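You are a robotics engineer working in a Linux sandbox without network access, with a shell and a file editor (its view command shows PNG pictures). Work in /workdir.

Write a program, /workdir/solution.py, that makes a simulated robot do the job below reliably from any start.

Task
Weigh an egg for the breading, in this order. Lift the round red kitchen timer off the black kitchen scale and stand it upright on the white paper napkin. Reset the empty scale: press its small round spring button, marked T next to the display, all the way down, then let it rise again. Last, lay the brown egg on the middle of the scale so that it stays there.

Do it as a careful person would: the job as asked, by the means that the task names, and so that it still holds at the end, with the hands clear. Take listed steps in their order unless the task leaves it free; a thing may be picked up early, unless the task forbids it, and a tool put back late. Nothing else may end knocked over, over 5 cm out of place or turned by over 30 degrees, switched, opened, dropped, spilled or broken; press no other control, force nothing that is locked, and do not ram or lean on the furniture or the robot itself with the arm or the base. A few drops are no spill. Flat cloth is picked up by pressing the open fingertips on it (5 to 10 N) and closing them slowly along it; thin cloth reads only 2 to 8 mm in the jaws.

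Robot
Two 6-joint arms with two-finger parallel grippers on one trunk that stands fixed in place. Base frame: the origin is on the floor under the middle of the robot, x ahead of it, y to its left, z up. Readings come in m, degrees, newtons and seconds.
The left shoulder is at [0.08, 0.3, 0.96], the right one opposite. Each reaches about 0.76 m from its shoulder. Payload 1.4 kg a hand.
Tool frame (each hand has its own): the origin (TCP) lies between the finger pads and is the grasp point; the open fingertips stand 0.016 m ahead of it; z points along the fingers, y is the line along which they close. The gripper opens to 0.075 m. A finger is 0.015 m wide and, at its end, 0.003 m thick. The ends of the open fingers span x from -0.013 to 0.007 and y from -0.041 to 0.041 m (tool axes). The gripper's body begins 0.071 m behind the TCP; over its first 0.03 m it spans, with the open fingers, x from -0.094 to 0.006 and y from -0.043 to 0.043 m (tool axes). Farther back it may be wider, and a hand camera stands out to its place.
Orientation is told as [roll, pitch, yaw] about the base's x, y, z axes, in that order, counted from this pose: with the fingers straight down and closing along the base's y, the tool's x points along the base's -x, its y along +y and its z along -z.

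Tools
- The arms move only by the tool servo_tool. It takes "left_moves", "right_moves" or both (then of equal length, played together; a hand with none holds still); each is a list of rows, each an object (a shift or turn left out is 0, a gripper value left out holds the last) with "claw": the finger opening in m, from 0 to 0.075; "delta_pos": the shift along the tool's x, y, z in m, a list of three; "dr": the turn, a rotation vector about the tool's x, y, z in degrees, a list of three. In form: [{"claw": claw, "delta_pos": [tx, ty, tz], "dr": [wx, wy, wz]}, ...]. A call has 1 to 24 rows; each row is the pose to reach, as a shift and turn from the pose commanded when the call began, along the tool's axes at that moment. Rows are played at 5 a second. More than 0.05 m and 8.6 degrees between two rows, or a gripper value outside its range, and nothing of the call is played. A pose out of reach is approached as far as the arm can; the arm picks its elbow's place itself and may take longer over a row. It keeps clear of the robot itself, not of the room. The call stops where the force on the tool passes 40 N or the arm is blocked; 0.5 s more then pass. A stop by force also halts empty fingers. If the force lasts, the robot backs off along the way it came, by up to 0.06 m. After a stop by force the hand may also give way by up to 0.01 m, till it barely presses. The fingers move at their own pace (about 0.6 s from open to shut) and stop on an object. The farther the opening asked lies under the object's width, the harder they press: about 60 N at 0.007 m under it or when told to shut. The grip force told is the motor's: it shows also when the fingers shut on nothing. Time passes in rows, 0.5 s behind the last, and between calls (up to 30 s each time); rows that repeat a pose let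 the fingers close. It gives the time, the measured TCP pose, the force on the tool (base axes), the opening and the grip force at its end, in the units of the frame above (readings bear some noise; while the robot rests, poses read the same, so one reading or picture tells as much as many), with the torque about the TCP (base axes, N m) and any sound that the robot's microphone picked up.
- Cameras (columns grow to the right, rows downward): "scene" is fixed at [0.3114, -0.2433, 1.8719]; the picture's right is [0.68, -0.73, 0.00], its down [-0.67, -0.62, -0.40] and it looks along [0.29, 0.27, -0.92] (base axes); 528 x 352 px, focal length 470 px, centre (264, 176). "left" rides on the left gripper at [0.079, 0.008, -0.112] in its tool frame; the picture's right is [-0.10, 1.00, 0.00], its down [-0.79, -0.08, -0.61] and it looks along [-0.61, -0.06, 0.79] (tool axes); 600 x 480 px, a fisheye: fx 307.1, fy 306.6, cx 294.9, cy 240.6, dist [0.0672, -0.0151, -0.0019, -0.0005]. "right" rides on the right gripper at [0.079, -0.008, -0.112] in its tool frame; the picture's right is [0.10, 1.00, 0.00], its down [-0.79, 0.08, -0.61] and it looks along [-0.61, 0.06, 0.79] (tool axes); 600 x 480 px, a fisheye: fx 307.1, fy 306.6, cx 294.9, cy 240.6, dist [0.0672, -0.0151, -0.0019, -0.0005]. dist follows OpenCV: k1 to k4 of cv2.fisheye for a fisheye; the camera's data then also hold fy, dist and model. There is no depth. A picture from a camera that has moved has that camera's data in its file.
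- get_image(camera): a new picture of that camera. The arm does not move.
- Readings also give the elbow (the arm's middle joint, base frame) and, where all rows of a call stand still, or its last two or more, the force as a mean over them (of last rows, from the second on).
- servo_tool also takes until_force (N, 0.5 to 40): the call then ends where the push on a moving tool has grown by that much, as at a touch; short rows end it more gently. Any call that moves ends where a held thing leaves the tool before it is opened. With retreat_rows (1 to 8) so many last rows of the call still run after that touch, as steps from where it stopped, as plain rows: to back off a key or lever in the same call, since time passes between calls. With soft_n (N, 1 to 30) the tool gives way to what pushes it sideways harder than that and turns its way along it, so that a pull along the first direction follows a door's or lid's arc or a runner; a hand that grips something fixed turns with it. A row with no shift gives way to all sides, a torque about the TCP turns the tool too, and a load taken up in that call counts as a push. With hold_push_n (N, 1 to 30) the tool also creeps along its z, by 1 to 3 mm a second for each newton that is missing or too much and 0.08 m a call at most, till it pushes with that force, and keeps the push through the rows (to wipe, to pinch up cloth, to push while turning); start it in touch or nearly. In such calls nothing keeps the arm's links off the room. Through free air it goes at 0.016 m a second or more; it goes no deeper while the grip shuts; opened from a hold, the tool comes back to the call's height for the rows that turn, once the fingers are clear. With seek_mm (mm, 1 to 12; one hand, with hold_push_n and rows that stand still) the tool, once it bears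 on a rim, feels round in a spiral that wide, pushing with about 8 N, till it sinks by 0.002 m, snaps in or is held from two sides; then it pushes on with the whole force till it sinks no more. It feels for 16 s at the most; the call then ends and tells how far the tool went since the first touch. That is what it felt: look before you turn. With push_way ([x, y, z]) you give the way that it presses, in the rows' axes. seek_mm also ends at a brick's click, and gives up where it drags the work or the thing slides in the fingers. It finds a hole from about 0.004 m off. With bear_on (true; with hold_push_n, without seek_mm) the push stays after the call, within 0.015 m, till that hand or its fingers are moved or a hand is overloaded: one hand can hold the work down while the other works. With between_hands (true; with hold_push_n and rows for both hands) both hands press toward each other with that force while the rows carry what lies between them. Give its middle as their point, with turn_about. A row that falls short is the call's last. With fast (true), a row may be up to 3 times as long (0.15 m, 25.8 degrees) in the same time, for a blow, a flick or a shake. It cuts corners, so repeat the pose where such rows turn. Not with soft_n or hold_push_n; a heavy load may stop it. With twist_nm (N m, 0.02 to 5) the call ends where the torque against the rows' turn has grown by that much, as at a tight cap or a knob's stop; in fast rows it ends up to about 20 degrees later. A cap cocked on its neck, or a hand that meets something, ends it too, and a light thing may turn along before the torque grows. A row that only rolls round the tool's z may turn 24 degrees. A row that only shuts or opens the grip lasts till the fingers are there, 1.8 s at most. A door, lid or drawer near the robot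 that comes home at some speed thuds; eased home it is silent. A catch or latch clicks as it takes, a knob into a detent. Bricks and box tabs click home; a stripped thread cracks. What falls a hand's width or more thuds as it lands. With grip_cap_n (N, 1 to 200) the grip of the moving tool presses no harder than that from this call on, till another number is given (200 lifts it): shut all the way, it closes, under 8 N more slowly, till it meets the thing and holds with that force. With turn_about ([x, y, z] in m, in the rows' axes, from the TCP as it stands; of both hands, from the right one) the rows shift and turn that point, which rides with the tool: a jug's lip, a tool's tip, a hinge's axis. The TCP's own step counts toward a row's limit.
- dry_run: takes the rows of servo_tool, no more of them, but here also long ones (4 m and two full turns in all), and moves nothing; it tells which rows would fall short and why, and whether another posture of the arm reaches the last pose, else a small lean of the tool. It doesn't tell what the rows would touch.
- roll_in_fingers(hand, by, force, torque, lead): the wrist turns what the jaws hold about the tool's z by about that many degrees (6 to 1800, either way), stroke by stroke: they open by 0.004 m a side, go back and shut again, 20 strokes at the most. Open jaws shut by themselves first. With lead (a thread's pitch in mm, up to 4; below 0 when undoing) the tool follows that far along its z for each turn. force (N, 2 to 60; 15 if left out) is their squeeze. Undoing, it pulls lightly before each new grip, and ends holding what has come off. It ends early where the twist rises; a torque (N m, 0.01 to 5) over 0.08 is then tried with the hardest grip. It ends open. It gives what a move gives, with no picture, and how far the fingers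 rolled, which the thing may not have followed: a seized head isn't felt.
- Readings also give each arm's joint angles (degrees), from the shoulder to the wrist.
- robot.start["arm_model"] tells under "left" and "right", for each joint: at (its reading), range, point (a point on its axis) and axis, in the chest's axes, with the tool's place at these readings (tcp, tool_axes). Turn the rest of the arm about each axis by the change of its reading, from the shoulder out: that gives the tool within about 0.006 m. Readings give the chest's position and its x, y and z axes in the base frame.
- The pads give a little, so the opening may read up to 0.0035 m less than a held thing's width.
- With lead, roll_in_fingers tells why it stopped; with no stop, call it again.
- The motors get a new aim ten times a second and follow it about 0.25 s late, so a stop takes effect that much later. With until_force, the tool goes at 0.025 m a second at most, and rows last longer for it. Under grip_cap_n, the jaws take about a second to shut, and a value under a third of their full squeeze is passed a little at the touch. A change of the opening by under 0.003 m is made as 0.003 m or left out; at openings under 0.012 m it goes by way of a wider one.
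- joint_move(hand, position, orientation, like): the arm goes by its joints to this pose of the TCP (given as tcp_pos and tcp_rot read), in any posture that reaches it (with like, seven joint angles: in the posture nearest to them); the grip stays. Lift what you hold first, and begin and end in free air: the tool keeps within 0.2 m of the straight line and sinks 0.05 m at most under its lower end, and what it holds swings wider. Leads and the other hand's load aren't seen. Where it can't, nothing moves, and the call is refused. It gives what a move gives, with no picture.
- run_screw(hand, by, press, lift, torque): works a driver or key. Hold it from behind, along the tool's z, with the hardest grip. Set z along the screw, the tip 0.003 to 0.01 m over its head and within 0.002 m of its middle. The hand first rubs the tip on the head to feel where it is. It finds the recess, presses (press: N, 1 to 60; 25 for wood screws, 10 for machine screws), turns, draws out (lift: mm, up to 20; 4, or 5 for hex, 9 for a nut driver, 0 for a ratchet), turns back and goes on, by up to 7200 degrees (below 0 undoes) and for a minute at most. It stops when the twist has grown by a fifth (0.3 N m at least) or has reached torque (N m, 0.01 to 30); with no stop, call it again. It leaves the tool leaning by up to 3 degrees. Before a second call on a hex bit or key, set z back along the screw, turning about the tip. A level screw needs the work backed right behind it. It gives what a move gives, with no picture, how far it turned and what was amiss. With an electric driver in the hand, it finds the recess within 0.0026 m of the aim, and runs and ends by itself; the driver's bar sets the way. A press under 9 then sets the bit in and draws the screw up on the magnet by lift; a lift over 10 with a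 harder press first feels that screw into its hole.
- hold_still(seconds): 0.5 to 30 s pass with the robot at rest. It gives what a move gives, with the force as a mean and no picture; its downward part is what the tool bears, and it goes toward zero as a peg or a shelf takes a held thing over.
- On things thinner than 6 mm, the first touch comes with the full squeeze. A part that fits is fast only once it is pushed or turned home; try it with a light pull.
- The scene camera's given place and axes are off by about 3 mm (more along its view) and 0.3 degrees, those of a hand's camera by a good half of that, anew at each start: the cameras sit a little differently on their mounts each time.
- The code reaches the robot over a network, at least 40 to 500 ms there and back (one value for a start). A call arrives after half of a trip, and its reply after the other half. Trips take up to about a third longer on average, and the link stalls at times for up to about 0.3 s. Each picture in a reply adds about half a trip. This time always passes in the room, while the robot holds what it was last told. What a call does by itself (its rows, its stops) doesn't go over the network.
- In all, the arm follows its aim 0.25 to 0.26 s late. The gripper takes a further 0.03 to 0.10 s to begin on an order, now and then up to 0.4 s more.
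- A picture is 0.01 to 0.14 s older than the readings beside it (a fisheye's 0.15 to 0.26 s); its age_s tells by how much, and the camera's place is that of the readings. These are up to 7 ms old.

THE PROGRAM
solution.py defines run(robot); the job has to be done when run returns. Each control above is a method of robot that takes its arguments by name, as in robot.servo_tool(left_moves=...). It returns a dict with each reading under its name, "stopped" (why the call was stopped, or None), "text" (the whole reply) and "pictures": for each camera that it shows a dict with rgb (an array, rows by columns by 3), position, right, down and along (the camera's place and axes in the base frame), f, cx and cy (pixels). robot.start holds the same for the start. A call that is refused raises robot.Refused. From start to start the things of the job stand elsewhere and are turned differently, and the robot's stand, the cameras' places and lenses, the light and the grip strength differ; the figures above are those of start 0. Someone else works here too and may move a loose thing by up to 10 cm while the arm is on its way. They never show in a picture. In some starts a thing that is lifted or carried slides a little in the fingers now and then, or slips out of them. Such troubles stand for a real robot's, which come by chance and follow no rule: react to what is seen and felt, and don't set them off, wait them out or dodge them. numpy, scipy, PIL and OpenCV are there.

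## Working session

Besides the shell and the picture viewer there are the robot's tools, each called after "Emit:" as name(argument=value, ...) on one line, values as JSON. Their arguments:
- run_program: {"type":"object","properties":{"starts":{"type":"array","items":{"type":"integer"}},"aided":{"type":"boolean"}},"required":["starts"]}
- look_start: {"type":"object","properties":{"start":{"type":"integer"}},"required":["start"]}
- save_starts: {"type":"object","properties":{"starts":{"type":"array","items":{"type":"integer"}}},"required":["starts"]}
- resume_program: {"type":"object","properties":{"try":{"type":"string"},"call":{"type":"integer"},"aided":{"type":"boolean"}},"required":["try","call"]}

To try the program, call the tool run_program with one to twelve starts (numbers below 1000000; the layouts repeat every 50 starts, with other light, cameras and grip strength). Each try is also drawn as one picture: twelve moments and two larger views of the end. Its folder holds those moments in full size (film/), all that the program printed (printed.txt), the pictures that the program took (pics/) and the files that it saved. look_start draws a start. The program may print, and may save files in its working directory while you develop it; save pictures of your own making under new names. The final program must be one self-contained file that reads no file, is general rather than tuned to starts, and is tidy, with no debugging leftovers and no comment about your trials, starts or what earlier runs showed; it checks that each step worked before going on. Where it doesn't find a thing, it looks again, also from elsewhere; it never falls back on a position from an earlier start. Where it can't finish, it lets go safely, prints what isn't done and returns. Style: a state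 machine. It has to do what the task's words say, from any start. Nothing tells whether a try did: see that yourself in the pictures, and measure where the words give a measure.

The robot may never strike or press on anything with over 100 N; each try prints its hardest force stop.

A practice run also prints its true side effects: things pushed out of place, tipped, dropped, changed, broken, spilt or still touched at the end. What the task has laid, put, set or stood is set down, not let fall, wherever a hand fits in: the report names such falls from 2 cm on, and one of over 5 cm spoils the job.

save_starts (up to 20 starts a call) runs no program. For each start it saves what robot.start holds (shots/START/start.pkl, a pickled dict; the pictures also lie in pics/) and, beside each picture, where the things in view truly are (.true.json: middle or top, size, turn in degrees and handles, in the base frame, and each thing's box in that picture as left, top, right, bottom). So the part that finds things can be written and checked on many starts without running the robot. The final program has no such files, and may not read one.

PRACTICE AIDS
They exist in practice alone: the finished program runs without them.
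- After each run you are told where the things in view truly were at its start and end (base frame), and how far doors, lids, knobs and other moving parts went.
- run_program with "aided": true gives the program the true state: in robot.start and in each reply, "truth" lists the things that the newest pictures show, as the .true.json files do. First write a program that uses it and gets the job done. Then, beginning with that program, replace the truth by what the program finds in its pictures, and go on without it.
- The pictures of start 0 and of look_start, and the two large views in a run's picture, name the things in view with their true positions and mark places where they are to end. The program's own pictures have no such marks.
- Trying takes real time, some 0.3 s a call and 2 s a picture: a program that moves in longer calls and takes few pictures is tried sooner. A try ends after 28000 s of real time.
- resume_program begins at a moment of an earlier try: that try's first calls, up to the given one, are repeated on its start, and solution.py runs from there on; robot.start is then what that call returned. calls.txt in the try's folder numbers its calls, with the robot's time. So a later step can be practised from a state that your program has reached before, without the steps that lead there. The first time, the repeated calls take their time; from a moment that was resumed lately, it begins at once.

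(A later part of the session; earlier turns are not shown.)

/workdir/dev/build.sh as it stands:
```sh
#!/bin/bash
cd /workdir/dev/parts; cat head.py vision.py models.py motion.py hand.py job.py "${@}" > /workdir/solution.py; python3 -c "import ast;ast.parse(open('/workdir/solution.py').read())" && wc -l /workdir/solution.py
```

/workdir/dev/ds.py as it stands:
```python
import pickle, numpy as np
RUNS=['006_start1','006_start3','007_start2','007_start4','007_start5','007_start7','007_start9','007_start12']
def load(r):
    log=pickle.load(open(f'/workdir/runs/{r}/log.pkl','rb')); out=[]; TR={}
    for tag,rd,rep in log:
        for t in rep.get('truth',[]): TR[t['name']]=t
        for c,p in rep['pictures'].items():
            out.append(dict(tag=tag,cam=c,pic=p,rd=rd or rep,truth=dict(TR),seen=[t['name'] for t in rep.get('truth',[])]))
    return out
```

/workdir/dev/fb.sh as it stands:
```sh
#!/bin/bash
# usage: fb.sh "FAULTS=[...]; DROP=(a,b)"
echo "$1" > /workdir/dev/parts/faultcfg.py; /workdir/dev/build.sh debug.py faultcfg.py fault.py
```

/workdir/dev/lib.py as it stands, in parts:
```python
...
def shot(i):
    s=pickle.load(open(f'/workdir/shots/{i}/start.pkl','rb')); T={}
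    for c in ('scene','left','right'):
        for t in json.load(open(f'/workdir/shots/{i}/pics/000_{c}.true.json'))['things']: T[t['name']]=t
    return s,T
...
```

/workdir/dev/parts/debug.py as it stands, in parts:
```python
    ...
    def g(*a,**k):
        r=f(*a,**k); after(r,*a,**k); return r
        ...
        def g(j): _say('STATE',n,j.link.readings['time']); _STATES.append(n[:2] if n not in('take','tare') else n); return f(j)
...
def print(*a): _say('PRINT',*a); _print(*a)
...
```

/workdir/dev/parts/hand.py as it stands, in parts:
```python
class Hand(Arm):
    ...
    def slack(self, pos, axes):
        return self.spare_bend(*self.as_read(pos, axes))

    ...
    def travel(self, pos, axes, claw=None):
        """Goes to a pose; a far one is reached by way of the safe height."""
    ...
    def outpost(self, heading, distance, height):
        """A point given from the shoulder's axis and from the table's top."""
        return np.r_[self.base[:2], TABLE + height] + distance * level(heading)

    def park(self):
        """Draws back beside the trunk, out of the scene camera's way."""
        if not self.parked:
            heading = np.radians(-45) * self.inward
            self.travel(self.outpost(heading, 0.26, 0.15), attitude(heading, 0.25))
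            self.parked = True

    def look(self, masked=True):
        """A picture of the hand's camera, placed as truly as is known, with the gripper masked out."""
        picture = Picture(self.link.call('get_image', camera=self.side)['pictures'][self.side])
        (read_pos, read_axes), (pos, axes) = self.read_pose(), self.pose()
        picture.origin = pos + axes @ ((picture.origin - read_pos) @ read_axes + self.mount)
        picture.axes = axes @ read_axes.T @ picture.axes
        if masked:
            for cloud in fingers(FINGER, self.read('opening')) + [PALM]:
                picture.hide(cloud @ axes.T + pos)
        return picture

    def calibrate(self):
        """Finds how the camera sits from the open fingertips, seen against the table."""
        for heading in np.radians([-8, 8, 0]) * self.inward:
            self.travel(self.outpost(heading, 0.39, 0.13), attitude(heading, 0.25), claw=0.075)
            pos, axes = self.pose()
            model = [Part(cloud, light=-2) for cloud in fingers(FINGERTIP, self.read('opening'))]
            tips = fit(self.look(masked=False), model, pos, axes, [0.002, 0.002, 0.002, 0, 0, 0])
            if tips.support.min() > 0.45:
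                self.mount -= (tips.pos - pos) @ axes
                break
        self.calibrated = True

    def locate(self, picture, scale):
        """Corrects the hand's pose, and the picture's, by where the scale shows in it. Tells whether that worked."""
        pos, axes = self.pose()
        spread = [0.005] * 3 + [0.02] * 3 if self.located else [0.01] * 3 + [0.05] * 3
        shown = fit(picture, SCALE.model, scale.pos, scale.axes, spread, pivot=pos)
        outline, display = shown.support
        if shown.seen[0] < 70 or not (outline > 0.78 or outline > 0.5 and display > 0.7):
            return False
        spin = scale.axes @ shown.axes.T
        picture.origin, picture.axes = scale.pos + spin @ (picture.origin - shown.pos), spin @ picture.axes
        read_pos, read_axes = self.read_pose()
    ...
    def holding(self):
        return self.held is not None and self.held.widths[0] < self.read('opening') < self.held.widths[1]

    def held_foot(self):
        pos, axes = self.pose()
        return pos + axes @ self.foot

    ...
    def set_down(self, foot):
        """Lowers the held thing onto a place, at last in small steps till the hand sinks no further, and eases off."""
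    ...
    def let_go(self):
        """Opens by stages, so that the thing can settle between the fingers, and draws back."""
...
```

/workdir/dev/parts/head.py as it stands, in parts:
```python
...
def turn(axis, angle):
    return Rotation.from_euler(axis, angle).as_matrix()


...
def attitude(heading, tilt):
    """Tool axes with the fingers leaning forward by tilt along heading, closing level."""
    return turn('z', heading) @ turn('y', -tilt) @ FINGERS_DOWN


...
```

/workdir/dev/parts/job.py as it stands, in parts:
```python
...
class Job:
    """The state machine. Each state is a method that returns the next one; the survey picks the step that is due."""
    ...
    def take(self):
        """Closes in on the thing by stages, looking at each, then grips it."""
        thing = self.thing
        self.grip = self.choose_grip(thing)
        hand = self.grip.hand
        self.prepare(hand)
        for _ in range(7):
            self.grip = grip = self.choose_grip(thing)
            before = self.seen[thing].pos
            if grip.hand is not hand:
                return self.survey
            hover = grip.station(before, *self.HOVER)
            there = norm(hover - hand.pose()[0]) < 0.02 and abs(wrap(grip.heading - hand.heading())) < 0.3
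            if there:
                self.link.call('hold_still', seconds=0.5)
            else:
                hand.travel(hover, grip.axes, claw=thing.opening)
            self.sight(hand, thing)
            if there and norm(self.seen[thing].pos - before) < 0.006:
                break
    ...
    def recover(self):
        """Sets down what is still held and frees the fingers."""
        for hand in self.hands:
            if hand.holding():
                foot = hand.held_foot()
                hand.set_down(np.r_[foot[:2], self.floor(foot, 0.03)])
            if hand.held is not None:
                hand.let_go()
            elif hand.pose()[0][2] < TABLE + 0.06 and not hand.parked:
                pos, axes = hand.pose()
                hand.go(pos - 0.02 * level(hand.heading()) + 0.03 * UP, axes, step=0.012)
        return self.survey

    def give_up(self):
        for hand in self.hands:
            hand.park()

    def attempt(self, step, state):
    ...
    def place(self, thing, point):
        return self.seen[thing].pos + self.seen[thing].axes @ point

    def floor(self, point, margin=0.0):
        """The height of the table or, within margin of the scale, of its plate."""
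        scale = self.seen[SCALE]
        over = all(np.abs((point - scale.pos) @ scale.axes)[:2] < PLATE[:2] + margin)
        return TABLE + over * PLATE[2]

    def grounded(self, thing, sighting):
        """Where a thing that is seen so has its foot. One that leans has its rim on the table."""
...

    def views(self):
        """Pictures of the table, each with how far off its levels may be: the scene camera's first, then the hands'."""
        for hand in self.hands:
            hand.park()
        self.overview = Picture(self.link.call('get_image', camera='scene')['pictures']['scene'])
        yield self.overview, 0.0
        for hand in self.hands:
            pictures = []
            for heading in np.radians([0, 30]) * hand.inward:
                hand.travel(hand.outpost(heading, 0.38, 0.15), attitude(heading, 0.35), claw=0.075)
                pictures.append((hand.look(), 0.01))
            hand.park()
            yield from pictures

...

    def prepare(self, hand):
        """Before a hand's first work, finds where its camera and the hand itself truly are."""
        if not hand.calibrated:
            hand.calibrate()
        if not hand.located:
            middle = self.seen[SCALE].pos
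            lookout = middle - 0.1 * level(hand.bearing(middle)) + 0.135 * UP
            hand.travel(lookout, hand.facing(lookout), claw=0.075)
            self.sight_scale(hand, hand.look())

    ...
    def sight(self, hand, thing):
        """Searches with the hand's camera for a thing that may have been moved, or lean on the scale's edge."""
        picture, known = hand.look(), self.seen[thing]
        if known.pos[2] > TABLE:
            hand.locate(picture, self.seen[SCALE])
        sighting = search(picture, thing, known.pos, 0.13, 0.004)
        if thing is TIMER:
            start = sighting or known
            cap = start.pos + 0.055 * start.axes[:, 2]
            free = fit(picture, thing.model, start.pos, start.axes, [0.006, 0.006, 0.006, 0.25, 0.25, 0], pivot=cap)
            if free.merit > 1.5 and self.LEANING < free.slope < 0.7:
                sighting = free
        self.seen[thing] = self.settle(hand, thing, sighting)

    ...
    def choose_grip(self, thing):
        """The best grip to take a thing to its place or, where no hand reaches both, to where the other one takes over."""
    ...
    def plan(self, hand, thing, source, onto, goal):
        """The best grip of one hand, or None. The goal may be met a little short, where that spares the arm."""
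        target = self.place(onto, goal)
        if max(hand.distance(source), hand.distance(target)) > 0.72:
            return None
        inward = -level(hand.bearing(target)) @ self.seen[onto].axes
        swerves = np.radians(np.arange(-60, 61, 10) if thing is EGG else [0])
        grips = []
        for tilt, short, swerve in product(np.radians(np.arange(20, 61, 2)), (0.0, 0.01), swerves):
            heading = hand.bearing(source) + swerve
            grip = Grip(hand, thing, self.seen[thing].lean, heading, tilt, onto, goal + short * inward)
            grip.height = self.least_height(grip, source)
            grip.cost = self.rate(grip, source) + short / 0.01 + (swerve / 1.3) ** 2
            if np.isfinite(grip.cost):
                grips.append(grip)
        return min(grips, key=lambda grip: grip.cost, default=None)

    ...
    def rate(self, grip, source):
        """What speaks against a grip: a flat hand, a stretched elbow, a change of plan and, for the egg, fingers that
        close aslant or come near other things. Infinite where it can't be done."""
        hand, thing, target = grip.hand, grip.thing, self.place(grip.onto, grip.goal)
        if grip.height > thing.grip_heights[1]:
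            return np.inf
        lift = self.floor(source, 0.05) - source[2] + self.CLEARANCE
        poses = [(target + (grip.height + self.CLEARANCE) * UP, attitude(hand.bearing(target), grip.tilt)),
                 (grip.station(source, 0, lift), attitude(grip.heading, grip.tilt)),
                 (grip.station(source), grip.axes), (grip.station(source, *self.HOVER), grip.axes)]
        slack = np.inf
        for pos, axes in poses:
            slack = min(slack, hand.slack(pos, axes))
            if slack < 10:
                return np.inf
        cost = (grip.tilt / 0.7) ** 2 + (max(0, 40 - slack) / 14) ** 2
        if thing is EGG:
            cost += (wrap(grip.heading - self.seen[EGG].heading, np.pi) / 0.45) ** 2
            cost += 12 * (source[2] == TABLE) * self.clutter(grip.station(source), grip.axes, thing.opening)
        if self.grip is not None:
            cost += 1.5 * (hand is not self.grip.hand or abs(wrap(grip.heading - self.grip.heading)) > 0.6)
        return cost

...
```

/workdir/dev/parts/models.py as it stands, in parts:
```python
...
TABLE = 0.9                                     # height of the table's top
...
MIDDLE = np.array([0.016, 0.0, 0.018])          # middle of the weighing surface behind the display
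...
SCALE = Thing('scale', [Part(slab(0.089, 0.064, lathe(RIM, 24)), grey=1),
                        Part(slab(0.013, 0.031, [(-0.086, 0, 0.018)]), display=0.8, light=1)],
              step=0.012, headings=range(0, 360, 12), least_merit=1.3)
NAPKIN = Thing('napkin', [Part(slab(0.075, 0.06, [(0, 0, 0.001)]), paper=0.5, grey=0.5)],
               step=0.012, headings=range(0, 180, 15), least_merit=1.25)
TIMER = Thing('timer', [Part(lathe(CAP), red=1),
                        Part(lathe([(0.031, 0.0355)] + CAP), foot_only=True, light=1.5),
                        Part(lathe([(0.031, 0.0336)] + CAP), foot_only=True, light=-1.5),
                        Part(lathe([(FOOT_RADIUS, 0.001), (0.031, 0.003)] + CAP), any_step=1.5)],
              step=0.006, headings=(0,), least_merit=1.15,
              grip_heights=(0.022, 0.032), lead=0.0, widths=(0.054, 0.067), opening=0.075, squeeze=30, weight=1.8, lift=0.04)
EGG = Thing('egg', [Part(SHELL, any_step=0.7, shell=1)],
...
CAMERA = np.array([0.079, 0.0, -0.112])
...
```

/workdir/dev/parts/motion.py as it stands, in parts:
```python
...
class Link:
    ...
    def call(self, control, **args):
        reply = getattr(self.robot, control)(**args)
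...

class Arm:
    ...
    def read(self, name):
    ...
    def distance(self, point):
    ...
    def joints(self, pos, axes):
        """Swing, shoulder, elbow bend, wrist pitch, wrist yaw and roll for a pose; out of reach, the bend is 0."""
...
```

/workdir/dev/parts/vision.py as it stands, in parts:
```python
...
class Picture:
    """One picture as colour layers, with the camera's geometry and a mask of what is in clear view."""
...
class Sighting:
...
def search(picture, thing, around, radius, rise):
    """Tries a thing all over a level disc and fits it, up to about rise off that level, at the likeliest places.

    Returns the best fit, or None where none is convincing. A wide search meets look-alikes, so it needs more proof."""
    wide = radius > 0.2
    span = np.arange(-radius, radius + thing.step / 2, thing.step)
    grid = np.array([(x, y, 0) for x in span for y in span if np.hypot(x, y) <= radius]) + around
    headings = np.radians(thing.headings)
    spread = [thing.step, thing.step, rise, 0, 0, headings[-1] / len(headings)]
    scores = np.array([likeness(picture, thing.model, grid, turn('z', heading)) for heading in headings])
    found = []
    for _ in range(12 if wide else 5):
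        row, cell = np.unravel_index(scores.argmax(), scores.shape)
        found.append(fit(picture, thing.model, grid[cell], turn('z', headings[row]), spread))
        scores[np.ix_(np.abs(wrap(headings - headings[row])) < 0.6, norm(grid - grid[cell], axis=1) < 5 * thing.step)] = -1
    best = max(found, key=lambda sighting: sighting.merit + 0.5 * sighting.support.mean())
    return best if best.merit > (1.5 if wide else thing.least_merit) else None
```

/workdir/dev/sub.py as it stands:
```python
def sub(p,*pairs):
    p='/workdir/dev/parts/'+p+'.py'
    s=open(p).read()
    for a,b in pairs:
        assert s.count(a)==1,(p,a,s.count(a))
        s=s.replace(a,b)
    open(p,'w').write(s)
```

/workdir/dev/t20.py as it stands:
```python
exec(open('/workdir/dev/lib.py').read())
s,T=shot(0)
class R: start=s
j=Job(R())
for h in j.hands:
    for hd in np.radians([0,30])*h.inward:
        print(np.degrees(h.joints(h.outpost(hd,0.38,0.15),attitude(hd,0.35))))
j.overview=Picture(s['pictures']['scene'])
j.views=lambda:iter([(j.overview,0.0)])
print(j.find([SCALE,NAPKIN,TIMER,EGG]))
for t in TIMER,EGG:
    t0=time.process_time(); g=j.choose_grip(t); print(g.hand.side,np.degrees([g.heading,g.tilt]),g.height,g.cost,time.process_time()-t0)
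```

```bash
cd /workdir; cat > /tmp/e.py <<'EOF'
exec(open('dev/sub.py').read())
sub('vision',("""    Returns the best fit, or None where none is convincing. A wide search meets look-alikes, so it needs more proof.\"\"\"""",
"""    Returns the best fit, or None where none is convincing. A wide search meets look-alikes, so it needs more proof,
    and a hand's camera is close enough that the thing's details must show, too.\"\"\""""),
("""    best = max(found, key=lambda sighting: sighting.merit + 0.5 * sighting.support.mean())
    return best if best.merit > (1.5 if wide else thing.least_merit) else None
""","""    found = [sighting for sighting in found if sighting.merit > (1.5 if wide else thing.least_merit)
             and (picture.fisheye is None or sighting.support.mean() > 0.45)]
    return max(found, key=lambda sighting: sighting.merit + 0.5 * sighting.support.mean(), default=None)
"""))
s=open('dev/parts/job.py').read()
a=s.index("    def views(self"); b=s.index("    def prepare(")
s=s[:a]+'''    def park(self):
        for hand in self.hands:
            hand.park()

    def views(self):
        """Pictures of the table, each with how far off its levels may be: the scene camera's, then the hands'."""
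        self.park()
        self.overview = Picture(self.link.call('get_image', camera='scene')['pictures']['scene'])
        yield self.overview, 0.0
        for hand in self.hands:
            for heading in np.radians([35, 20, 0]) * hand.inward:
                hand.travel(hand.outpost(heading, 0.46, 0.15), attitude(heading, 0.45), claw=0.075)
                picture = hand.look()
                if SCALE in self.seen:
                    hand.locate(picture, self.seen[SCALE])
                yield picture, 0.008
            hand.park()

    def find(self, things):
        """Finds all these things anew, and tells whether that worked. The scale comes first, since it bears others."""
        missing = list(things)
        for picture, rise in self.views():
            for thing in list(missing):
                if not (thing.weight and SCALE in missing) and self.spot(picture, thing, rise):
                    missing.remove(thing)
            if not missing:
                break
        else:
            print('not found: ' + ', '.join(thing.name for thing in missing))
        self.park()
        return not missing

    def spot(self, picture, thing, rise):
        """Searches a picture for a thing: where it was, then all over the table, then on the scale."""
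        areas = [(self.seen[thing].pos, 0.06)] if thing in self.seen else []
        areas += [(np.array([0.55, 0.0, TABLE]), 0.55)] + ([(self.place(SCALE, MIDDLE), 0.21)] if thing.weight else [])
        sighting = next(filter(None, (search(picture, thing, *area, rise) for area in areas)), None)
        if sighting and thing.weight:
            sighting = search(picture, thing, self.grounded(thing, sighting), 0.03, rise)
        if sighting:
            sighting.pos = self.grounded(thing, sighting)
            self.seen[thing] = sighting
        return sighting is not None

'''+s[b:]
open('dev/parts/job.py','w').write(s)
sub('job',("""    def give_up(self):
        for hand in self.hands:
            hand.park()
""","""    def give_up(self):
        self.park()
"""),
("free.merit > 1.5 and self.LEANING","free.merit > 1.5 and free.support.mean() > 0.45 and self.LEANING"))
EOF
python3 /tmp/e.py; sed -i 's/\[0,30\]/[35,0]/; s/0.38,0.15),attitude(hd,0.35)/0.46,0.15),attitude(hd,0.45)/; s/^j.views=/j.park=lambda:0\nj.views=/' dev/t20.py; python3 dev/t20.py; dev/fb.sh "FAULTS=['blind']; DROP=(0.33,0.55)"
```

```text
[35.  33.5 31.7 88.9  0.   0. ]
[-0.  33.5 31.7 88.9  0.   0. ]
[-35.   33.6  31.7  88.9   0.    0. ]
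[-0.  33.6 31.7 88.9  0.   0. ]
True
right [28.8 50. ] 0.022 1.5551034271799458 0.011985625000000333
left [52.3 48. ] 0.023 2.0086971532298112 0.13745606300000013
1160 /workdir/solution.py
```

Emit:
run_program(starts=[63,69,54,102], aided=true)

```text
start 63: the program ran to its end; ended at 270 s after 146 calls; force stops 0; side effects: none; picture: runs/017_start63/film.png
truly, at the start (base frame, m): kitchen timer middle [0.56, 0.1, 0.935], turned -90.0 degrees; paper napkin middle [0.518, -0.122, 0.901], its own corners [[0.429, -0.09, 0.9], [0.51, -0.216, 0.9], [0.51, -0.216, 0.901], [0.429, -0.09, 0.901]], 54% lying open; kitchen scale tare button middle [0.454, 0.045, 0.919], slid to -0.0 (shut 0.0, open 0.002); egg middle [0.496, 0.35, 0.921], turned 138.0 degrees; kitchen scale pan top [0.558, 0.1, 0.918], turned -90.0 degrees; dial middle [0.56, 0.1, 0.966], turned to 0.0 degrees (shut 0.0, open 355.0); kitchen scale middle [0.54, 0.1, 0.909], turned -90.0 degrees; tongs middle [0.639, -0.512, 0.915], turned -92.0 degrees; rectangular dish middle [0.722, 0.353, 0.934], turned -90.0 degrees
truly, at the end (base frame, m): kitchen timer middle [0.52, -0.126, 0.918], turned -112.0 degrees; paper napkin middle [0.517, -0.122, 0.901], its own corners [[0.429, -0.089, 0.9], [0.509, -0.216, 0.9], [0.509, -0.216, 0.901], [0.429, -0.089, 0.901]], 54% lying open; kitchen scale tare button middle [0.454, 0.045, 0.919], slid to -0.0 (shut 0.0, open 0.002); egg middle [0.562, 0.097, 0.937], turned 154.0 degrees; kitchen scale pan top [0.558, 0.1, 0.918], turned -90.0 degrees; tongs middle [0.639, -0.512, 0.915], turned -92.0 degrees
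truly, parts that move: kitchen scale tare button slides from 0 (shut) to 2 (open) mm: -0 at the start, -0 to 2 on the way, -0 at the end; dial turns from 0 (shut) to 355 (open) degrees: 0 at the start, 0 to 0 on the way, 0 at the end
FAULT blind
The job is done.
su take pu su tare su take pu su take pu su co su

start 69: the program ran to its end; ended at 318 s after 145 calls; force stops 0; side effects: none; picture: runs/017_start69/film.png
truly, at the start (base frame, m): kitchen timer middle [0.56, 0.05, 0.935], turned -90.0 degrees; paper napkin middle [0.518, -0.172, 0.901], its own corners [[0.429, -0.14, 0.9], [0.51, -0.266, 0.9], [0.51, -0.266, 0.901], [0.429, -0.14, 0.901]], 54% lying open; kitchen scale tare button middle [0.454, -0.005, 0.919], slid to -0.0 (shut 0.0, open 0.002); egg middle [0.44, 0.261, 0.921], turned 81.0 degrees; kitchen scale pan top [0.558, 0.05, 0.918], turned -90.0 degrees; dial middle [0.56, 0.05, 0.966], turned to 0.0 degrees (shut 0.0, open 355.0); kitchen scale middle [0.54, 0.05, 0.909], turned -90.0 degrees; small ramekin middle [0.645, 0.525, 0.923], turned -90.0 degrees; rectangular dish middle [0.722, 0.303, 0.934], turned -90.0 degrees; tongs middle [0.639, -0.562, 0.915], turned -92.0 degrees; fork middle [0.69, 0.445, 0.911], turned -4.0 degrees
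truly, at the end (base frame, m): kitchen timer middle [0.52, -0.174, 0.918], turned -110.0 degrees; paper napkin middle [0.518, -0.172, 0.901], its own corners [[0.429, -0.14, 0.9], [0.51, -0.266, 0.9], [0.51, -0.266, 0.901], [0.429, -0.14, 0.901]], 54% lying open; kitchen scale tare button middle [0.454, -0.005, 0.919], slid to -0.0 (shut 0.0, open 0.002); egg middle [0.44, 0.261, 0.921], turned 81.0 degrees; kitchen scale pan top [0.558, 0.05, 0.918], turned -90.0 degrees; dial middle [0.52, -0.174, 0.949], turned to 0.0 degrees (shut 0.0, open 355.0); tongs middle [0.639, -0.562, 0.915], turned -92.0 degrees; small ramekin middle [0.645, 0.525, 0.923], turned -90.0 degrees
truly, parts that move: kitchen scale tare button slides from 0 (shut) to 2 (open) mm: -0 at the start, -0 to 2 on the way, -0 at the end; dial turns from 0 (shut) to 355 (open) degrees: 0 at the start, 0 to 0 on the way, 0 at the end
FAULT blind
Not done: lay the egg on the scale
su take pu su tare su take su take su take su take su take su take su gi

start 54: the program ran to its end; ended at 311 s after 140 calls; force stops 0; side effects: none; picture: runs/017_start54/film.png
truly, at the start (base frame, m): kitchen timer middle [0.56, 0.05, 0.935], turned -90.0 degrees; paper napkin middle [0.518, -0.172, 0.901], its own corners [[0.429, -0.14, 0.9], [0.51, -0.266, 0.9], [0.51, -0.266, 0.901], [0.429, -0.14, 0.901]], 54% lying open; kitchen scale tare button middle [0.454, -0.005, 0.919], slid to -0.0 (shut 0.0, open 0.002); egg middle [0.43, 0.337, 0.921], turned 176.0 degrees; kitchen scale pan top [0.558, 0.05, 0.918], turned -90.0 degrees; dial middle [0.56, 0.05, 0.966], turned to 0.0 degrees (shut 0.0, open 355.0); kitchen scale middle [0.54, 0.05, 0.909], turned -90.0 degrees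; small ramekin middle [0.645, 0.525, 0.923], turned -90.0 degrees; rectangular dish middle [0.722, 0.303, 0.934], turned -90.0 degrees; tongs middle [0.639, -0.562, 0.915], turned -92.0 degrees; fork middle [0.69, 0.445, 0.911], turned -4.0 degrees
truly, at the end (base frame, m): kitchen timer middle [0.535, -0.051, 0.929], turned -96.0 degrees; paper napkin middle [0.518, -0.172, 0.901], its own corners [[0.429, -0.14, 0.9], [0.51, -0.266, 0.9], [0.51, -0.266, 0.901], [0.429, -0.14, 0.901]], 54% lying open; kitchen scale tare button middle [0.454, -0.005, 0.919], slid to -0.0 (shut 0.0, open 0.002); egg middle [0.43, 0.337, 0.921], turned 176.0 degrees; kitchen scale pan top [0.558, 0.05, 0.918], turned -90.0 degrees; small ramekin middle [0.645, 0.525, 0.923], turned -90.0 degrees; tongs middle [0.639, -0.562, 0.915], turned -92.0 degrees
truly, parts that move: kitchen scale tare button slides from 0 (shut) to 2 (open) mm: -0 at the start, -0 to -0 on the way, -0 at the end; dial turns from 0 (shut) to 355 (open) degrees: 0 at the start, 0 to 5.6 on the way, 1 at the end
FAULT blind
put: the right arm was stopped: stopped in row 6 (right hand): the held thing left the tool; the commanded pose is now the measured one
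not found: timer
not found: timer
not found: timer
not found: timer
not found: timer
not found: timer
not found: timer
Not done: stand the timer on the napkin; reset the scale; lay the egg on the scale
su take pu re su su su su su su su gi

start 102: the program ran to its end; ended at 119 s after 51 calls; force stops 0; side effects: timer was dragged, not carried; picture: runs/017_start102/film.png
truly, at the start (base frame, m): kitchen timer middle [0.66, -0.05, 0.935], turned -90.0 degrees; paper napkin middle [0.618, -0.272, 0.901], its own corners [[0.529, -0.24, 0.9], [0.61, -0.366, 0.9], [0.61, -0.366, 0.901], [0.529, -0.24, 0.901]], 54% lying open; kitchen scale tare button middle [0.554, -0.105, 0.919], slid to -0.0 (shut 0.0, open 0.002); egg middle [0.525, 0.24, 0.921], turned -162.0 degrees; kitchen scale pan top [0.658, -0.05, 0.918], turned -90.0 degrees; kitchen scale middle [0.64, -0.05, 0.909], turned -90.0 degrees; dial middle [0.66, -0.05, 0.966], turned to 0.0 degrees (shut 0.0, open 355.0)
truly, at the end (base frame, m): kitchen timer middle [0.714, -0.068, 0.935], turned -91.0 degrees; paper napkin middle [0.618, -0.272, 0.901], its own corners [[0.529, -0.24, 0.9], [0.61, -0.366, 0.9], [0.61, -0.366, 0.901], [0.529, -0.24, 0.901]], 54% lying open; kitchen scale tare button middle [0.554, -0.105, 0.919], slid to -0.0 (shut 0.0, open 0.002); egg middle [0.525, 0.24, 0.921], turned -162.0 degrees; kitchen scale pan top [0.658, -0.05, 0.918], turned -90.0 degrees
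truly, parts that move: kitchen scale tare button slides from 0 (shut) to 2 (open) mm: -0 at the start, -0 to -0 on the way, -0 at the end; dial turns from 0 (shut) to 355 (open) degrees: 0 at the start, 0 to 0 on the way, 0 at the end
FAULT blind
take: no hand can take the timer to the napkin
take: no hand can take the timer to the napkin
take: no hand can take the timer to the napkin
take: no hand can take the timer to the napkin
take: no hand can take the timer to the napkin
take: no hand can take the timer to the napkin
Not done: stand the timer on the napkin; reset the scale; lay the egg on the scale
su take re su take re su take re su take re su take re su take re su gi
```

```bash
cd /workdir; grep -v ' go ' runs/017_start102/trace.txt | cut -c1-190 | sed -n 1,24p; cat > dev/t22.py <<'EOF'
exec(open('/workdir/dev/lib.py').read())
s,T=shot(0)
class R: start=s
j=Job(R()); h=j.hands[0]
for tilt in (40,50,58,65,70,75,80,90):
    out=[]
    for z in (0.95,0.97):
        for b in (10,20):
            d=0.5
            while h.slack(h.outpost(0,d,z-TABLE),attitude(0,np.radians(tilt)))>b: d+=0.001
            out.append(round(d,3))
    print(tilt,out,'cam',np.round(attitude(0,np.radians(tilt))@CAMERA,3).tolist(), 'pitch',np.degrees(h.joints(h.outpost(0,d-0.01,0.05),attitude(0,np.radians(tilt)))))
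from collections import Counter
print(Counter(tuple(shot(i)[1]['kitchen scale']['centre'][:2]) for i in range(20)))
EOF
python3 dev/t22.py; python3 - <<'EOF'
import glob,pickle,numpy as np
for d in sorted(glob.glob('/workdir/runs/0*')):
    try: st,log=pickle.load(open(d+'/log.pkl','rb'))
    except Exception: continue
    if not log or len(log[0])!=4: continue
    P=[(T['kitchen timer']['centre'],T['kitchen scale']['centre']) for c,a,r,T in log if 'kitchen timer' in T and 'kitchen scale' in T]
    if not P: continue
    k=[i for i,(c,a,r,T) in enumerate(log) if a.get('grip_cap_n')==30]
    k=k[0]-1 if k else len(log)-1
    T=log[k][3]
    if 'kitchen timer' not in T: continue
    p=np.array(T['kitchen timer']['centre']); d0=p-np.array(P[0][0])
    if np.linalg.norm(d0)>0.015: print(d[-12:],P[0][1][:2],'moved',np.round(d0,3),'rel scale',np.round(p-P[0][1],3)[:2])
EOF
```

```text
PRINT FAULT blind
STATE survey 0.0
    search scale NONE scale@[0.64, -0.05, 0.909] y-90.0 t0
    search napkin NONE napkin@[0.618, -0.272, 0.901] yNone tNone
    search scale NONE scale@[0.64, -0.05, 0.909] y-90.0 t0
    search napkin NONE napkin@[0.618, -0.272, 0.901] yNone tNone
    search scale [0.6503, -0.0352, 0.9145] hd2 like0.74 sup[79, 100] n[90, 30] scale@[0.64, -0.05, 0.909] y-90.0 t0
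    search napkin [0.6263, -0.2546, 0.926] hd125 like1.00 sup[90] n[91] napkin@[0.618, -0.272, 0.901] yNone tNone
    search timer NONE timer@[0.66, -0.05, 0.935] y-90.0 t0
    search timer NONE timer@[0.66, -0.05, 0.935] y-90.0 t0
    locate True shift[9.4, 7.0, -1.1] twist[0.2, 4.5, 0.3] [0.6506, -0.0415, 0.911] hd2 like0.90 sup[92, 100] n[92, 25]
    search timer [0.6752, -0.0303, 0.9169] hd0 like0.94 sup[100, 83, 0, 53] n[24, 12, 12, 38] timer@[0.66, -0.05, 0.935] y-90.0 t0
    search timer [0.6621, -0.0443, 0.9249] hd0 like0.95 sup[100, 100, 0, 48] n[25, 13, 12, 40] timer@[0.66, -0.05, 0.935] y-90.0 t0
STATE take 31.4
    grip right cost1.6 hd23 tilt48 h0.022 goal[0.0, 0.0, 0.0] napkin
    mount [0.2, -0.9, 0.8] [0.4467, -0.3545, 1.0268] hd172 like0.00 sup[69, 69] n[39, 39]
    grip right cost1.6 hd23 tilt48 h0.022 goal[0.0, 0.0, 0.0] napkin
    locate True shift[9.2, 4.6, -15.0] twist[-0.6, 4.9, 0.9] [0.652, -0.0341, 0.9142] hd1 like0.80 sup[87, 100] n[134, 62]
    search timer [0.6741, -0.0329, 0.9175] hd0 like0.79 sup[100, 94, 100, 74] n[39, 18, 19, 66] timer@[0.678, -0.056, 0.935] y-90.0 t0
    grip right cost1.8 hd24 tilt54 h0.022 goal[0.0, 0.0, 0.0] napkin
    locate True shift[11.5, 5.7, -18.0] twist[-1.2, 4.8, 1.1] [0.6484, -0.0375, 0.9033] hd1 like0.63 sup[88, 100] n[126, 52]
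    search timer [0.7315, -0.049, 0.9176] hd0 like0.63 sup[100, 94, 94, 91] n[30, 16, 16, 56] timer@[0.714, -0.068, 0.935] y-91.0 t0
PRINT take: no hand can take the timer to the napkin
STATE recover 40.5
40 [0.614, 0.608, 0.605, 0.599] cam [-0.133, 0.0, 0.035] pitch [-0.  48.4 35.5 56.1  0.   0. ]
50 [0.659, 0.653, 0.651, 0.645] cam [-0.137, 0.0, 0.011] pitch [-0.  51.7 34.9 43.3  0.   0. ]
58 [0.692, 0.685, 0.685, 0.679] cam [-0.137, 0.0, -0.008] pitch [-0.  55.  34.3 32.7  0.   0. ]
65 [0.717, 0.711, 0.711, 0.705] cam [-0.135, 0.0, -0.024] pitch [-0.  57.9 34.1 23.   0.   0. ]
70 [0.733, 0.727, 0.728, 0.722] cam [-0.132, 0.0, -0.036] pitch [-0.  60.4 33.5 16.1  0.   0. ]
75 [0.747, 0.741, 0.743, 0.737] cam [-0.129, 0.0, -0.047] pitch [-0.  63.  32.7  9.3  0.   0. ]
80 [0.758, 0.752, 0.755, 0.749] cam [-0.124, 0.0, -0.058] pitch [-0.  65.4 32.5  2.1  0.   0. ]
90 [0.774, 0.768, 0.772, 0.766] cam [-0.112, 0.0, -0.079] pitch [ -0.   70.7  31.6 -12.2   0.    0. ]
Counter({(0.59, 0.0): 6, (0.54, 0.05): 6, (0.54, 0.1): 4, (0.59, 0.05): 2, (0.64, -0.05): 1, (0.54, 0.0): 1})
s/008_start0 [0.59, 0.0] moved [-0.075  0.043  0.   ] rel scale [-0.055  0.043]
s/009_start0 [0.59, 0.0] moved [-0.083 -0.023  0.   ] rel scale [-0.063 -0.023]
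s/009_start1 [0.59, 0.0] moved [ 0.051 -0.02   0.   ] rel scale [ 0.071 -0.02 ]
s/010_start1 [0.59, 0.0] moved [-0.064 -0.032  0.   ] rel scale [-0.044 -0.032]
/011_start18 [0.54, 0.1] moved [-0.068  0.017  0.   ] rel scale [-0.048  0.017]
/012_start10 [0.59, 0.0] moved [-0.083  0.028  0.   ] rel scale [-0.063  0.028]
s/012_start8 [0.59, 0.05] moved [-0.073 -0.018  0.   ] rel scale [-0.053 -0.018]
s/013_start2 [0.64, -0.05] moved [-0.051  0.04   0.   ] rel scale [-0.031  0.04 ]
/015_start51 [0.59, 0.0] moved [-0.029 -0.011  0.   ] rel scale [-0.009 -0.011]
/015_start53 [0.54, 0.0] moved [-0.053 -0.039  0.   ] rel scale [-0.033 -0.039]
/015_start55 [0.54, 0.05] moved [-0.052 -0.031  0.   ] rel scale [-0.032 -0.031]
/016_start64 [0.59, 0.0] moved [-0.004  0.047  0.   ] rel scale [0.016 0.047]
/016_start65 [0.54, 0.05] moved [-0.09   0.025  0.   ] rel scale [-0.07   0.025]
/016_start68 [0.54, 0.1] moved [-0.057 -0.045  0.   ] rel scale [-0.037 -0.045]
017_start102 [0.64, -0.05] moved [ 0.054 -0.018  0.   ] rel scale [ 0.074 -0.018]
```

```bash
cd /workdir; grep -n -B8 -A6 'left the tool' runs/017_start54/trace.txt | cut -c1-200 | head -30; awk '/STATE tare/{f=1} f' runs/017_start69/trace.txt | grep -v ' go \|NONE' | cut -c1-170 | sed -n 8,32p; sed -n 1,24p runs/017_start102/calls.txt | cut -c1-120
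```

```text
28-    follow [0.5657, 0.0643, 0.9193] hd36 like0.76 sup[85, 86, 95, 71] n[46, 22, 22, 80] timer@[0.56, 0.05, 0.935] y-90.0 t0
29-  #18 t37.4 go right [0.566, 0.064, 0.94] err[0.6, 0.5, 0.9] bend42 tilt46 hd36 op0.0751 
30-    follow [0.5666, 0.063, 0.9195] hd36 like0.61 sup[73, 93, 100, 52] n[63, 29, 29, 96] timer@[0.56, 0.05, 0.935] y-90.0 t0
31-    seize 0.0607 [16.7, -0.8, 14.2] timer@[0.56, 0.051, 0.935] y-90.0 t0
32-STATE put 39.0
33-  #21 t40.9 go right [0.567, 0.065, 0.962] err[0.7, -2.0, 0.2] bend36 tilt46 hd36 op0.0607 timer@[0.559, 0.051, 0.956] y-90.0 t0
34-  #22 t42.9 go right [0.555, -0.003, 0.962] err[2.0, -0.4, 0.0] bend58 tilt46 hd30 op0.0607 timer@[0.548, -0.014, 0.957] y-96.0 t0
35-    load [17.5, -0.7, 13.4] [0.5552, -0.0051, 0.9401] [0.5545, -0.0052, 0.9066] hd30 like-0.21 sup[0, 94, 74, 34] n[47, 31, 31, 90] timer@[0.548, -0.014, 0.957] y-96.0 t0
36:     TEXT 24 stopped in row 6 (right hand): the held thing left the tool; the commanded pose is now the measured one
37:PRINT put: the right arm was stopped: stopped in row 6 (right hand): the held thing left the tool; the commanded pose is now the measured one
38-STATE recover 45.7
39-  #27 t49.5 go right [0.512, -0.075, 1.006] err[-1.9, -2.0, -2.9] bend80 tilt49 hd25 op0.0744 
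40-STATE survey 49.5
41-  #28 t50.6 go right [0.486, -0.089, 1.03] err[-0.7, -0.7, 0.2] bend82 tilt49 hd25 op0.0744 
42-  #29 t54.8 go right [0.244, -0.484, 1.05] err[-1.9, 0.2, 2.4] bend77 tilt15 hd-45 op0.0744 
43-    search scale NONE scale@[0.54, 0.05, 0.909] y-90.0 t0
  #58 push err[0.1, -1.0, 14.8] z0.9379 F[2.9, -1.3, 8.5] 0.002
STATE survey 99.2
    locate True shift[7.2, -0.6, 0.2] twist[-2.4, 1.1, 0.2] [0.5512, 0.0584, 0.9011] hd-0 like0.90 sup[100, 100] n[106, 32]
    search scale [0.5523, 0.0573, 0.9002] hd-1 like0.90 sup[100, 100] n[106, 32] scale@[0.54, 0.05, 0.909] y-90.0 t0
    search timer [0.5287, -0.1686, 0.9027] hd0 like1.00 sup[100, 0, 81, 52] n[45, 21, 21, 62] timer@[0.52, -0.174, 0.918] y-110.0 t0
    search timer [0.5287, -0.1686, 0.9027] hd0 like1.00 sup[100, 0, 81, 52] n[45, 21, 21, 62] timer@[0.52, -0.174, 0.918] y-110.0 t0
    search egg [0.4462, 0.2485, 0.9115] hd77 like0.94 sup[100] n[24] egg@[0.44, 0.261, 0.921] y81.0 t0
    search egg [0.4461, 0.2484, 0.9116] hd77 like0.94 sup[100] n[24] egg@[0.44, 0.261, 0.921] y81.0 t0
    locate True shift[6.8, 0.4, 2.2] twist[-2.4, 1.3, 0.1] [0.5534, 0.0564, 0.8984] hd-1 like0.91 sup[100, 100] n[97, 26]
    search napkin [0.5286, -0.1672, 0.904] hd122 like0.65 sup[87] n[113] napkin@[0.518, -0.172, 0.901] yNone tNone
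STATE take 121.0
    grip right cost14.2 hd75 tilt56 h0.024 goal[16.0, 0.0, 18.0] scale
    grip right cost14.2 hd75 tilt56 h0.024 goal[16.0, 0.0, 18.0] scale
    search egg [0.445, 0.2745, 0.906] hd65 like0.95 sup[100] n[36] egg@[0.44, 0.261, 0.921] y81.0 t0
    grip left cost15.1 hd56 tilt36 h0.023 goal[16.0, 0.0, 18.0] scale
STATE survey 129.8
    locate True shift[7.2, -0.2, -0.6] twist[-2.4, 1.1, 0.2] [0.5511, 0.0578, 0.8961] hd-0 like0.91 sup[100, 100] n[106, 31]
    search scale [0.5523, 0.0574, 0.8999] hd-1 like0.91 sup[100, 100] n[106, 31] scale@[0.54, 0.05, 0.909] y-90.0 t0
    search timer [0.5297, -0.169, 0.9011] hd0 like1.00 sup[100, 10, 70, 55] n[44, 21, 20, 60] timer@[0.52, -0.174, 0.918] y-110.0 t0
    search timer [0.5297, -0.169, 0.9011] hd0 like1.00 sup[100, 5, 70, 55] n[44, 21, 20, 60] timer@[0.52, -0.174, 0.918] y-110.0 t0
    search egg [0.4505, 0.2632, 0.9043] hd90 like0.94 sup[100] n[24] egg@[0.44, 0.261, 0.921] y81.0 t0
    search egg [0.4459, 0.2465, 0.913] hd75 like0.95 sup[100] n[24] egg@[0.44, 0.261, 0.921] y81.0 t0
    locate True shift[7.2, 0.7, 1.7] twist[-2.5, 1.4, 0.0] [0.5542, 0.0566, 0.8985] hd-1 like0.91 sup[100, 100] n[97, 26]
    search napkin [0.5286, -0.167, 0.9044] hd123 like0.65 sup[88] n[112] napkin@[0.518, -0.172, 0.901] yNone tNone
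STATE take 153.7
1 2.2 s servo_tool
2 5.1 s servo_tool
3 7.3 s servo_tool
4 10.3 s servo_tool
5 10.3 s get_image
6 16.6 s servo_tool
7 16.6 s get_image
8 21.5 s servo_tool
9 21.5 s get_image
10 27.1 s servo_tool
11 27.2 s get_image
12 31.4 s servo_tool
13 33.9 s servo_tool
14 34.7 s servo_tool
15 34.8 s get_image
16 38.1 s servo_tool
17 39.1 s servo_tool
18 39.1 s get_image
19 40.5 s servo_tool
20 40.5 s get_image
21 41.9 s servo_tool
22 46.7 s servo_tool
23 46.8 s get_image
24 52.8 s servo_tool
```

```bash
cd /workdir; cat > /tmp/e.py <<'EOF'
exec(open('dev/sub.py').read())
sub('job',("""        thing = self.thing
        self.grip = self.choose_grip(thing)
        hand = self.grip.hand
        self.prepare(hand)
        for _ in range(7):
            self.grip = grip = self.choose_grip(thing)
            before = self.seen[thing].pos
            if grip.hand is not hand:
                return self.survey
            hover""","""        thing = self.thing
        for _ in range(8):
            self.grip = grip = self.choose_grip(thing)
            hand, before = grip.hand, self.seen[thing].pos
            self.prepare(hand)
            hover"""),
("""        \"\"\"Before a hand's first work, finds where its camera and the hand itself truly are.\"\"\"
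""","""        \"\"\"Makes room for a hand and, before its first work, finds where its camera and the hand itself truly are.\"\"\"
        self.park(but=hand)
"""),
("""    def park(self):
        for hand in self.hands:
            hand.park()
""","""    def park(self, but=None):
        for hand in self.hands:
            if hand is not but:
                hand.park()
"""),
("""            if hand.holding():
                foot = hand.held_foot()
                hand.set_down(np.r_[foot[:2], self.floor(foot, 0.03)])
            if hand.held is not None:
                hand.let_go()
""","""            if hand.held is not None:
                foot = hand.held_foot()
                self.seen[hand.held].pos = np.r_[foot[:2], self.floor(foot, 0.03)]
                if hand.holding():
                    hand.set_down(self.seen[hand.held].pos)
                hand.let_go()
"""),
("hand.distance(target)) > 0.72","hand.distance(target)) > 0.75"),
("np.arange(20, 61, 2)), (0.0, 0.01)","np.arange(20, 69, 2)), (0.0, 0.01)"),
("""        cost = (grip.tilt / 0.7) ** 2 + (max(0, 40 - slack) / 14) ** 2
""","""        cost = norm([grip.tilt / 0.7, (grip.height - thing.grip_heights[0]) / 0.01, max(0, 40 - slack) / 14]) ** 2
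"""),
("""a flat hand, a stretched elbow, a change of plan and, for the egg, fingers that
        close aslant""","""a flat hand, a high hold, a stretched elbow, a change of plan and, for the egg,
        fingers that close aslant"""))
sub('models',("grip_heights=(0.022, 0.032)","grip_heights=(0.022, 0.05)"))
EOF
python3 /tmp/e.py; cat > dev/t23.py <<'EOF'
exec(open('/workdir/dev/lib.py').read())
s,T=shot(0)
class R: start=s
j=Job(R()); j.overview=Picture(s['pictures']['scene'])
for sc in [(0.59,0),(0.59,0.05),(0.64,-0.05),(0.64,0),(0.64,0.05),(0.54,0.1),(0.59,0.1),(0.54,-0.05)]:
    j.seen[SCALE]=Sighting(np.r_[sc,TABLE],np.eye(3)); j.seen[NAPKIN]=Sighting(np.r_[sc[0]-.022,sc[1]-.222,TABLE],turn('z',2.15))
    print(sc)
    for x in (0.08,0.05,0.02,-0.07):
        row=[]
        for y in (0.05,0,-0.05):
            j.seen[TIMER]=Sighting(np.r_[sc[0]+x,sc[1]+y,TABLE+0.018],np.eye(3))
            try: g=j.choose_grip(TIMER); row.append(f"{g.hand.side[0]} t{np.degrees(g.tilt):.0f} h{g.height*1e3:.0f} c{g.cost:4.1f} {g.onto.name[0]}")
            except Trouble: row.append('   -----          ')
        print('  ',x,' | '.join(row))
EOF
python3 dev/t23.py
```

```text
(0.59, 0)
   0.08 r t64 h43 c10.5 n | r t60 h33 c 4.4 n | r t56 h24 c 2.2 n
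   0.05 r t58 h29 c 3.9 n | r t56 h24 c 2.0 n | r t50 h22 c 1.7 n
   0.02 r t56 h24 c 2.0 n | r t50 h22 c 1.6 n | r t44 h22 c 1.3 n
   -0.07 r t40 h22 c 1.0 n | r t34 h22 c 0.7 n | r t28 h22 c 0.5 n
(0.59, 0.05)
   0.08 l t58 h29 c 5.0 n | l t58 h29 c 5.0 n | r t60 h33 c 4.4 n
   0.05 l t58 h29 c 5.0 n | r t58 h29 c 3.9 n | r t56 h24 c 2.0 n
   0.02 r t60 h33 c 4.4 n | r t56 h24 c 2.0 n | r t50 h22 c 1.6 n
   -0.07 r t46 h22 c 1.3 n | r t40 h22 c 1.0 n | r t34 h22 c 0.7 n
(0.64, -0.05)
   0.08    -----           | r t66 h48 c11.7 n | r t62 h38 c 6.4 n
   0.05 r t64 h43 c 8.7 n | r t58 h29 c 4.0 n | r t56 h24 c 2.3 n
   0.02 r t58 h29 c 3.1 n | r t54 h22 c 2.0 n | r t52 h22 c 1.7 n
   -0.07 r t42 h22 c 1.1 n | r t38 h22 c 0.9 n | r t34 h22 c 0.7 n
(0.64, 0)
   0.08 l t66 h48 c11.7 s |    -----           | r t66 h48 c11.7 n
   0.05 l t58 h29 c 4.0 s | r t64 h43 c 8.7 n | r t58 h29 c 4.0 n
   0.02 r t62 h38 c 7.5 n | r t58 h29 c 3.1 n | r t54 h22 c 2.0 n
   -0.07 r t48 h22 c 1.4 n | r t42 h22 c 1.1 n | r t38 h22 c 0.9 n
(0.64, 0.05)
   0.08 l t62 h38 c 6.4 s | l t66 h48 c11.7 s |    -----          
   0.05 l t56 h24 c 2.3 s | l t58 h29 c 4.0 s | r t64 h43 c 8.7 n
   0.02 l t52 h22 c 1.7 s | r t62 h38 c 7.5 n | r t58 h29 c 3.1 n
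   -0.07 r t54 h22 c 1.9 n | r t48 h22 c 1.4 n | r t42 h22 c 1.1 n
(0.54, 0.1)
   0.08 l t48 h22 c 1.4 n | l t48 h22 c 1.4 n | l t48 h22 c 1.4 n
   0.05 l t48 h22 c 1.4 n | l t48 h22 c 1.4 n | l t48 h22 c 1.4 n
   0.02 l t48 h22 c 1.4 n | l t48 h22 c 1.4 n | r t46 h22 c 1.3 n
   -0.07 r t46 h22 c 1.3 n | r t38 h22 c 0.9 n | r t32 h22 c 0.6 n
(0.59, 0.1)
   0.08 l t56 h24 c 2.0 n | l t56 h24 c 2.0 n | l t56 h24 c 2.2 n
   0.05 l t56 h24 c 2.0 n | l t56 h24 c 2.0 n | l t56 h24 c 2.0 n
   0.02 l t56 h24 c 2.0 n | l t56 h24 c 2.0 n | r t56 h24 c 2.0 n
   -0.07 r t54 h22 c 1.8 n | r t46 h22 c 1.3 n | r t40 h22 c 1.0 n
(0.54, -0.05)
   0.08 r t52 h22 c 1.7 n | r t46 h22 c 1.4 n | r t42 h22 c 1.2 n
   0.05 r t46 h22 c 1.3 n | r t40 h22 c 1.1 n | r t36 h22 c 0.9 n
   0.02 r t40 h22 c 1.0 n | r t36 h22 c 0.8 n | r t32 h22 c 0.6 n
   -0.07 r t24 h22 c 0.4 n | r t20 h22 c 0.2 n | r t20 h22 c 0.2 n
```

```bash
cd /workdir; dev/build.sh debug.py
```

```text
1120 /workdir/solution.py
```

Emit:
resume_program(try="017_start102", call=22, aided=true)

```text
start 102: the program ran to its end; ended at 212 s after 129 calls; force stops 0; side effects: none; picture: runs/018_start102/film.png
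truly, at the start (base frame, m): kitchen timer middle [0.66, -0.05, 0.935], turned -90.0 degrees; paper napkin middle [0.618, -0.272, 0.901], its own corners [[0.529, -0.24, 0.9], [0.61, -0.366, 0.9], [0.61, -0.366, 0.901], [0.529, -0.24, 0.901]], 54% lying open; kitchen scale tare button middle [0.554, -0.105, 0.919], slid to -0.0 (shut 0.0, open 0.002); egg middle [0.525, 0.24, 0.921], turned -162.0 degrees; kitchen scale pan top [0.658, -0.05, 0.918], turned -90.0 degrees; kitchen scale middle [0.64, -0.05, 0.909], turned -90.0 degrees; dial middle [0.66, -0.05, 0.966], turned to 0.0 degrees (shut 0.0, open 355.0)
truly, at the end (base frame, m): kitchen timer middle [0.618, -0.276, 0.918], turned -108.0 degrees; paper napkin middle [0.618, -0.272, 0.901], its own corners [[0.529, -0.24, 0.9], [0.61, -0.366, 0.9], [0.61, -0.366, 0.901], [0.529, -0.24, 0.901]], 54% lying open; kitchen scale tare button middle [0.554, -0.105, 0.919], slid to -0.0 (shut 0.0, open 0.002); egg middle [0.658, -0.05, 0.937], turned -170.0 degrees; kitchen scale pan top [0.658, -0.05, 0.918], turned -90.0 degrees; dial middle [0.618, -0.276, 0.949], turned to 0.0 degrees (shut 0.0, open 355.0)
truly, parts that move: kitchen scale tare button slides from 0 (shut) to 2 (open) mm: -0 at the start, -0 to 2 on the way, -0 at the end; dial turns from 0 (shut) to 355 (open) degrees: 0 at the start, 0 to 0 on the way, 0 at the end
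The job is done.
su take pu su tare su take pu su take pu su co su
```

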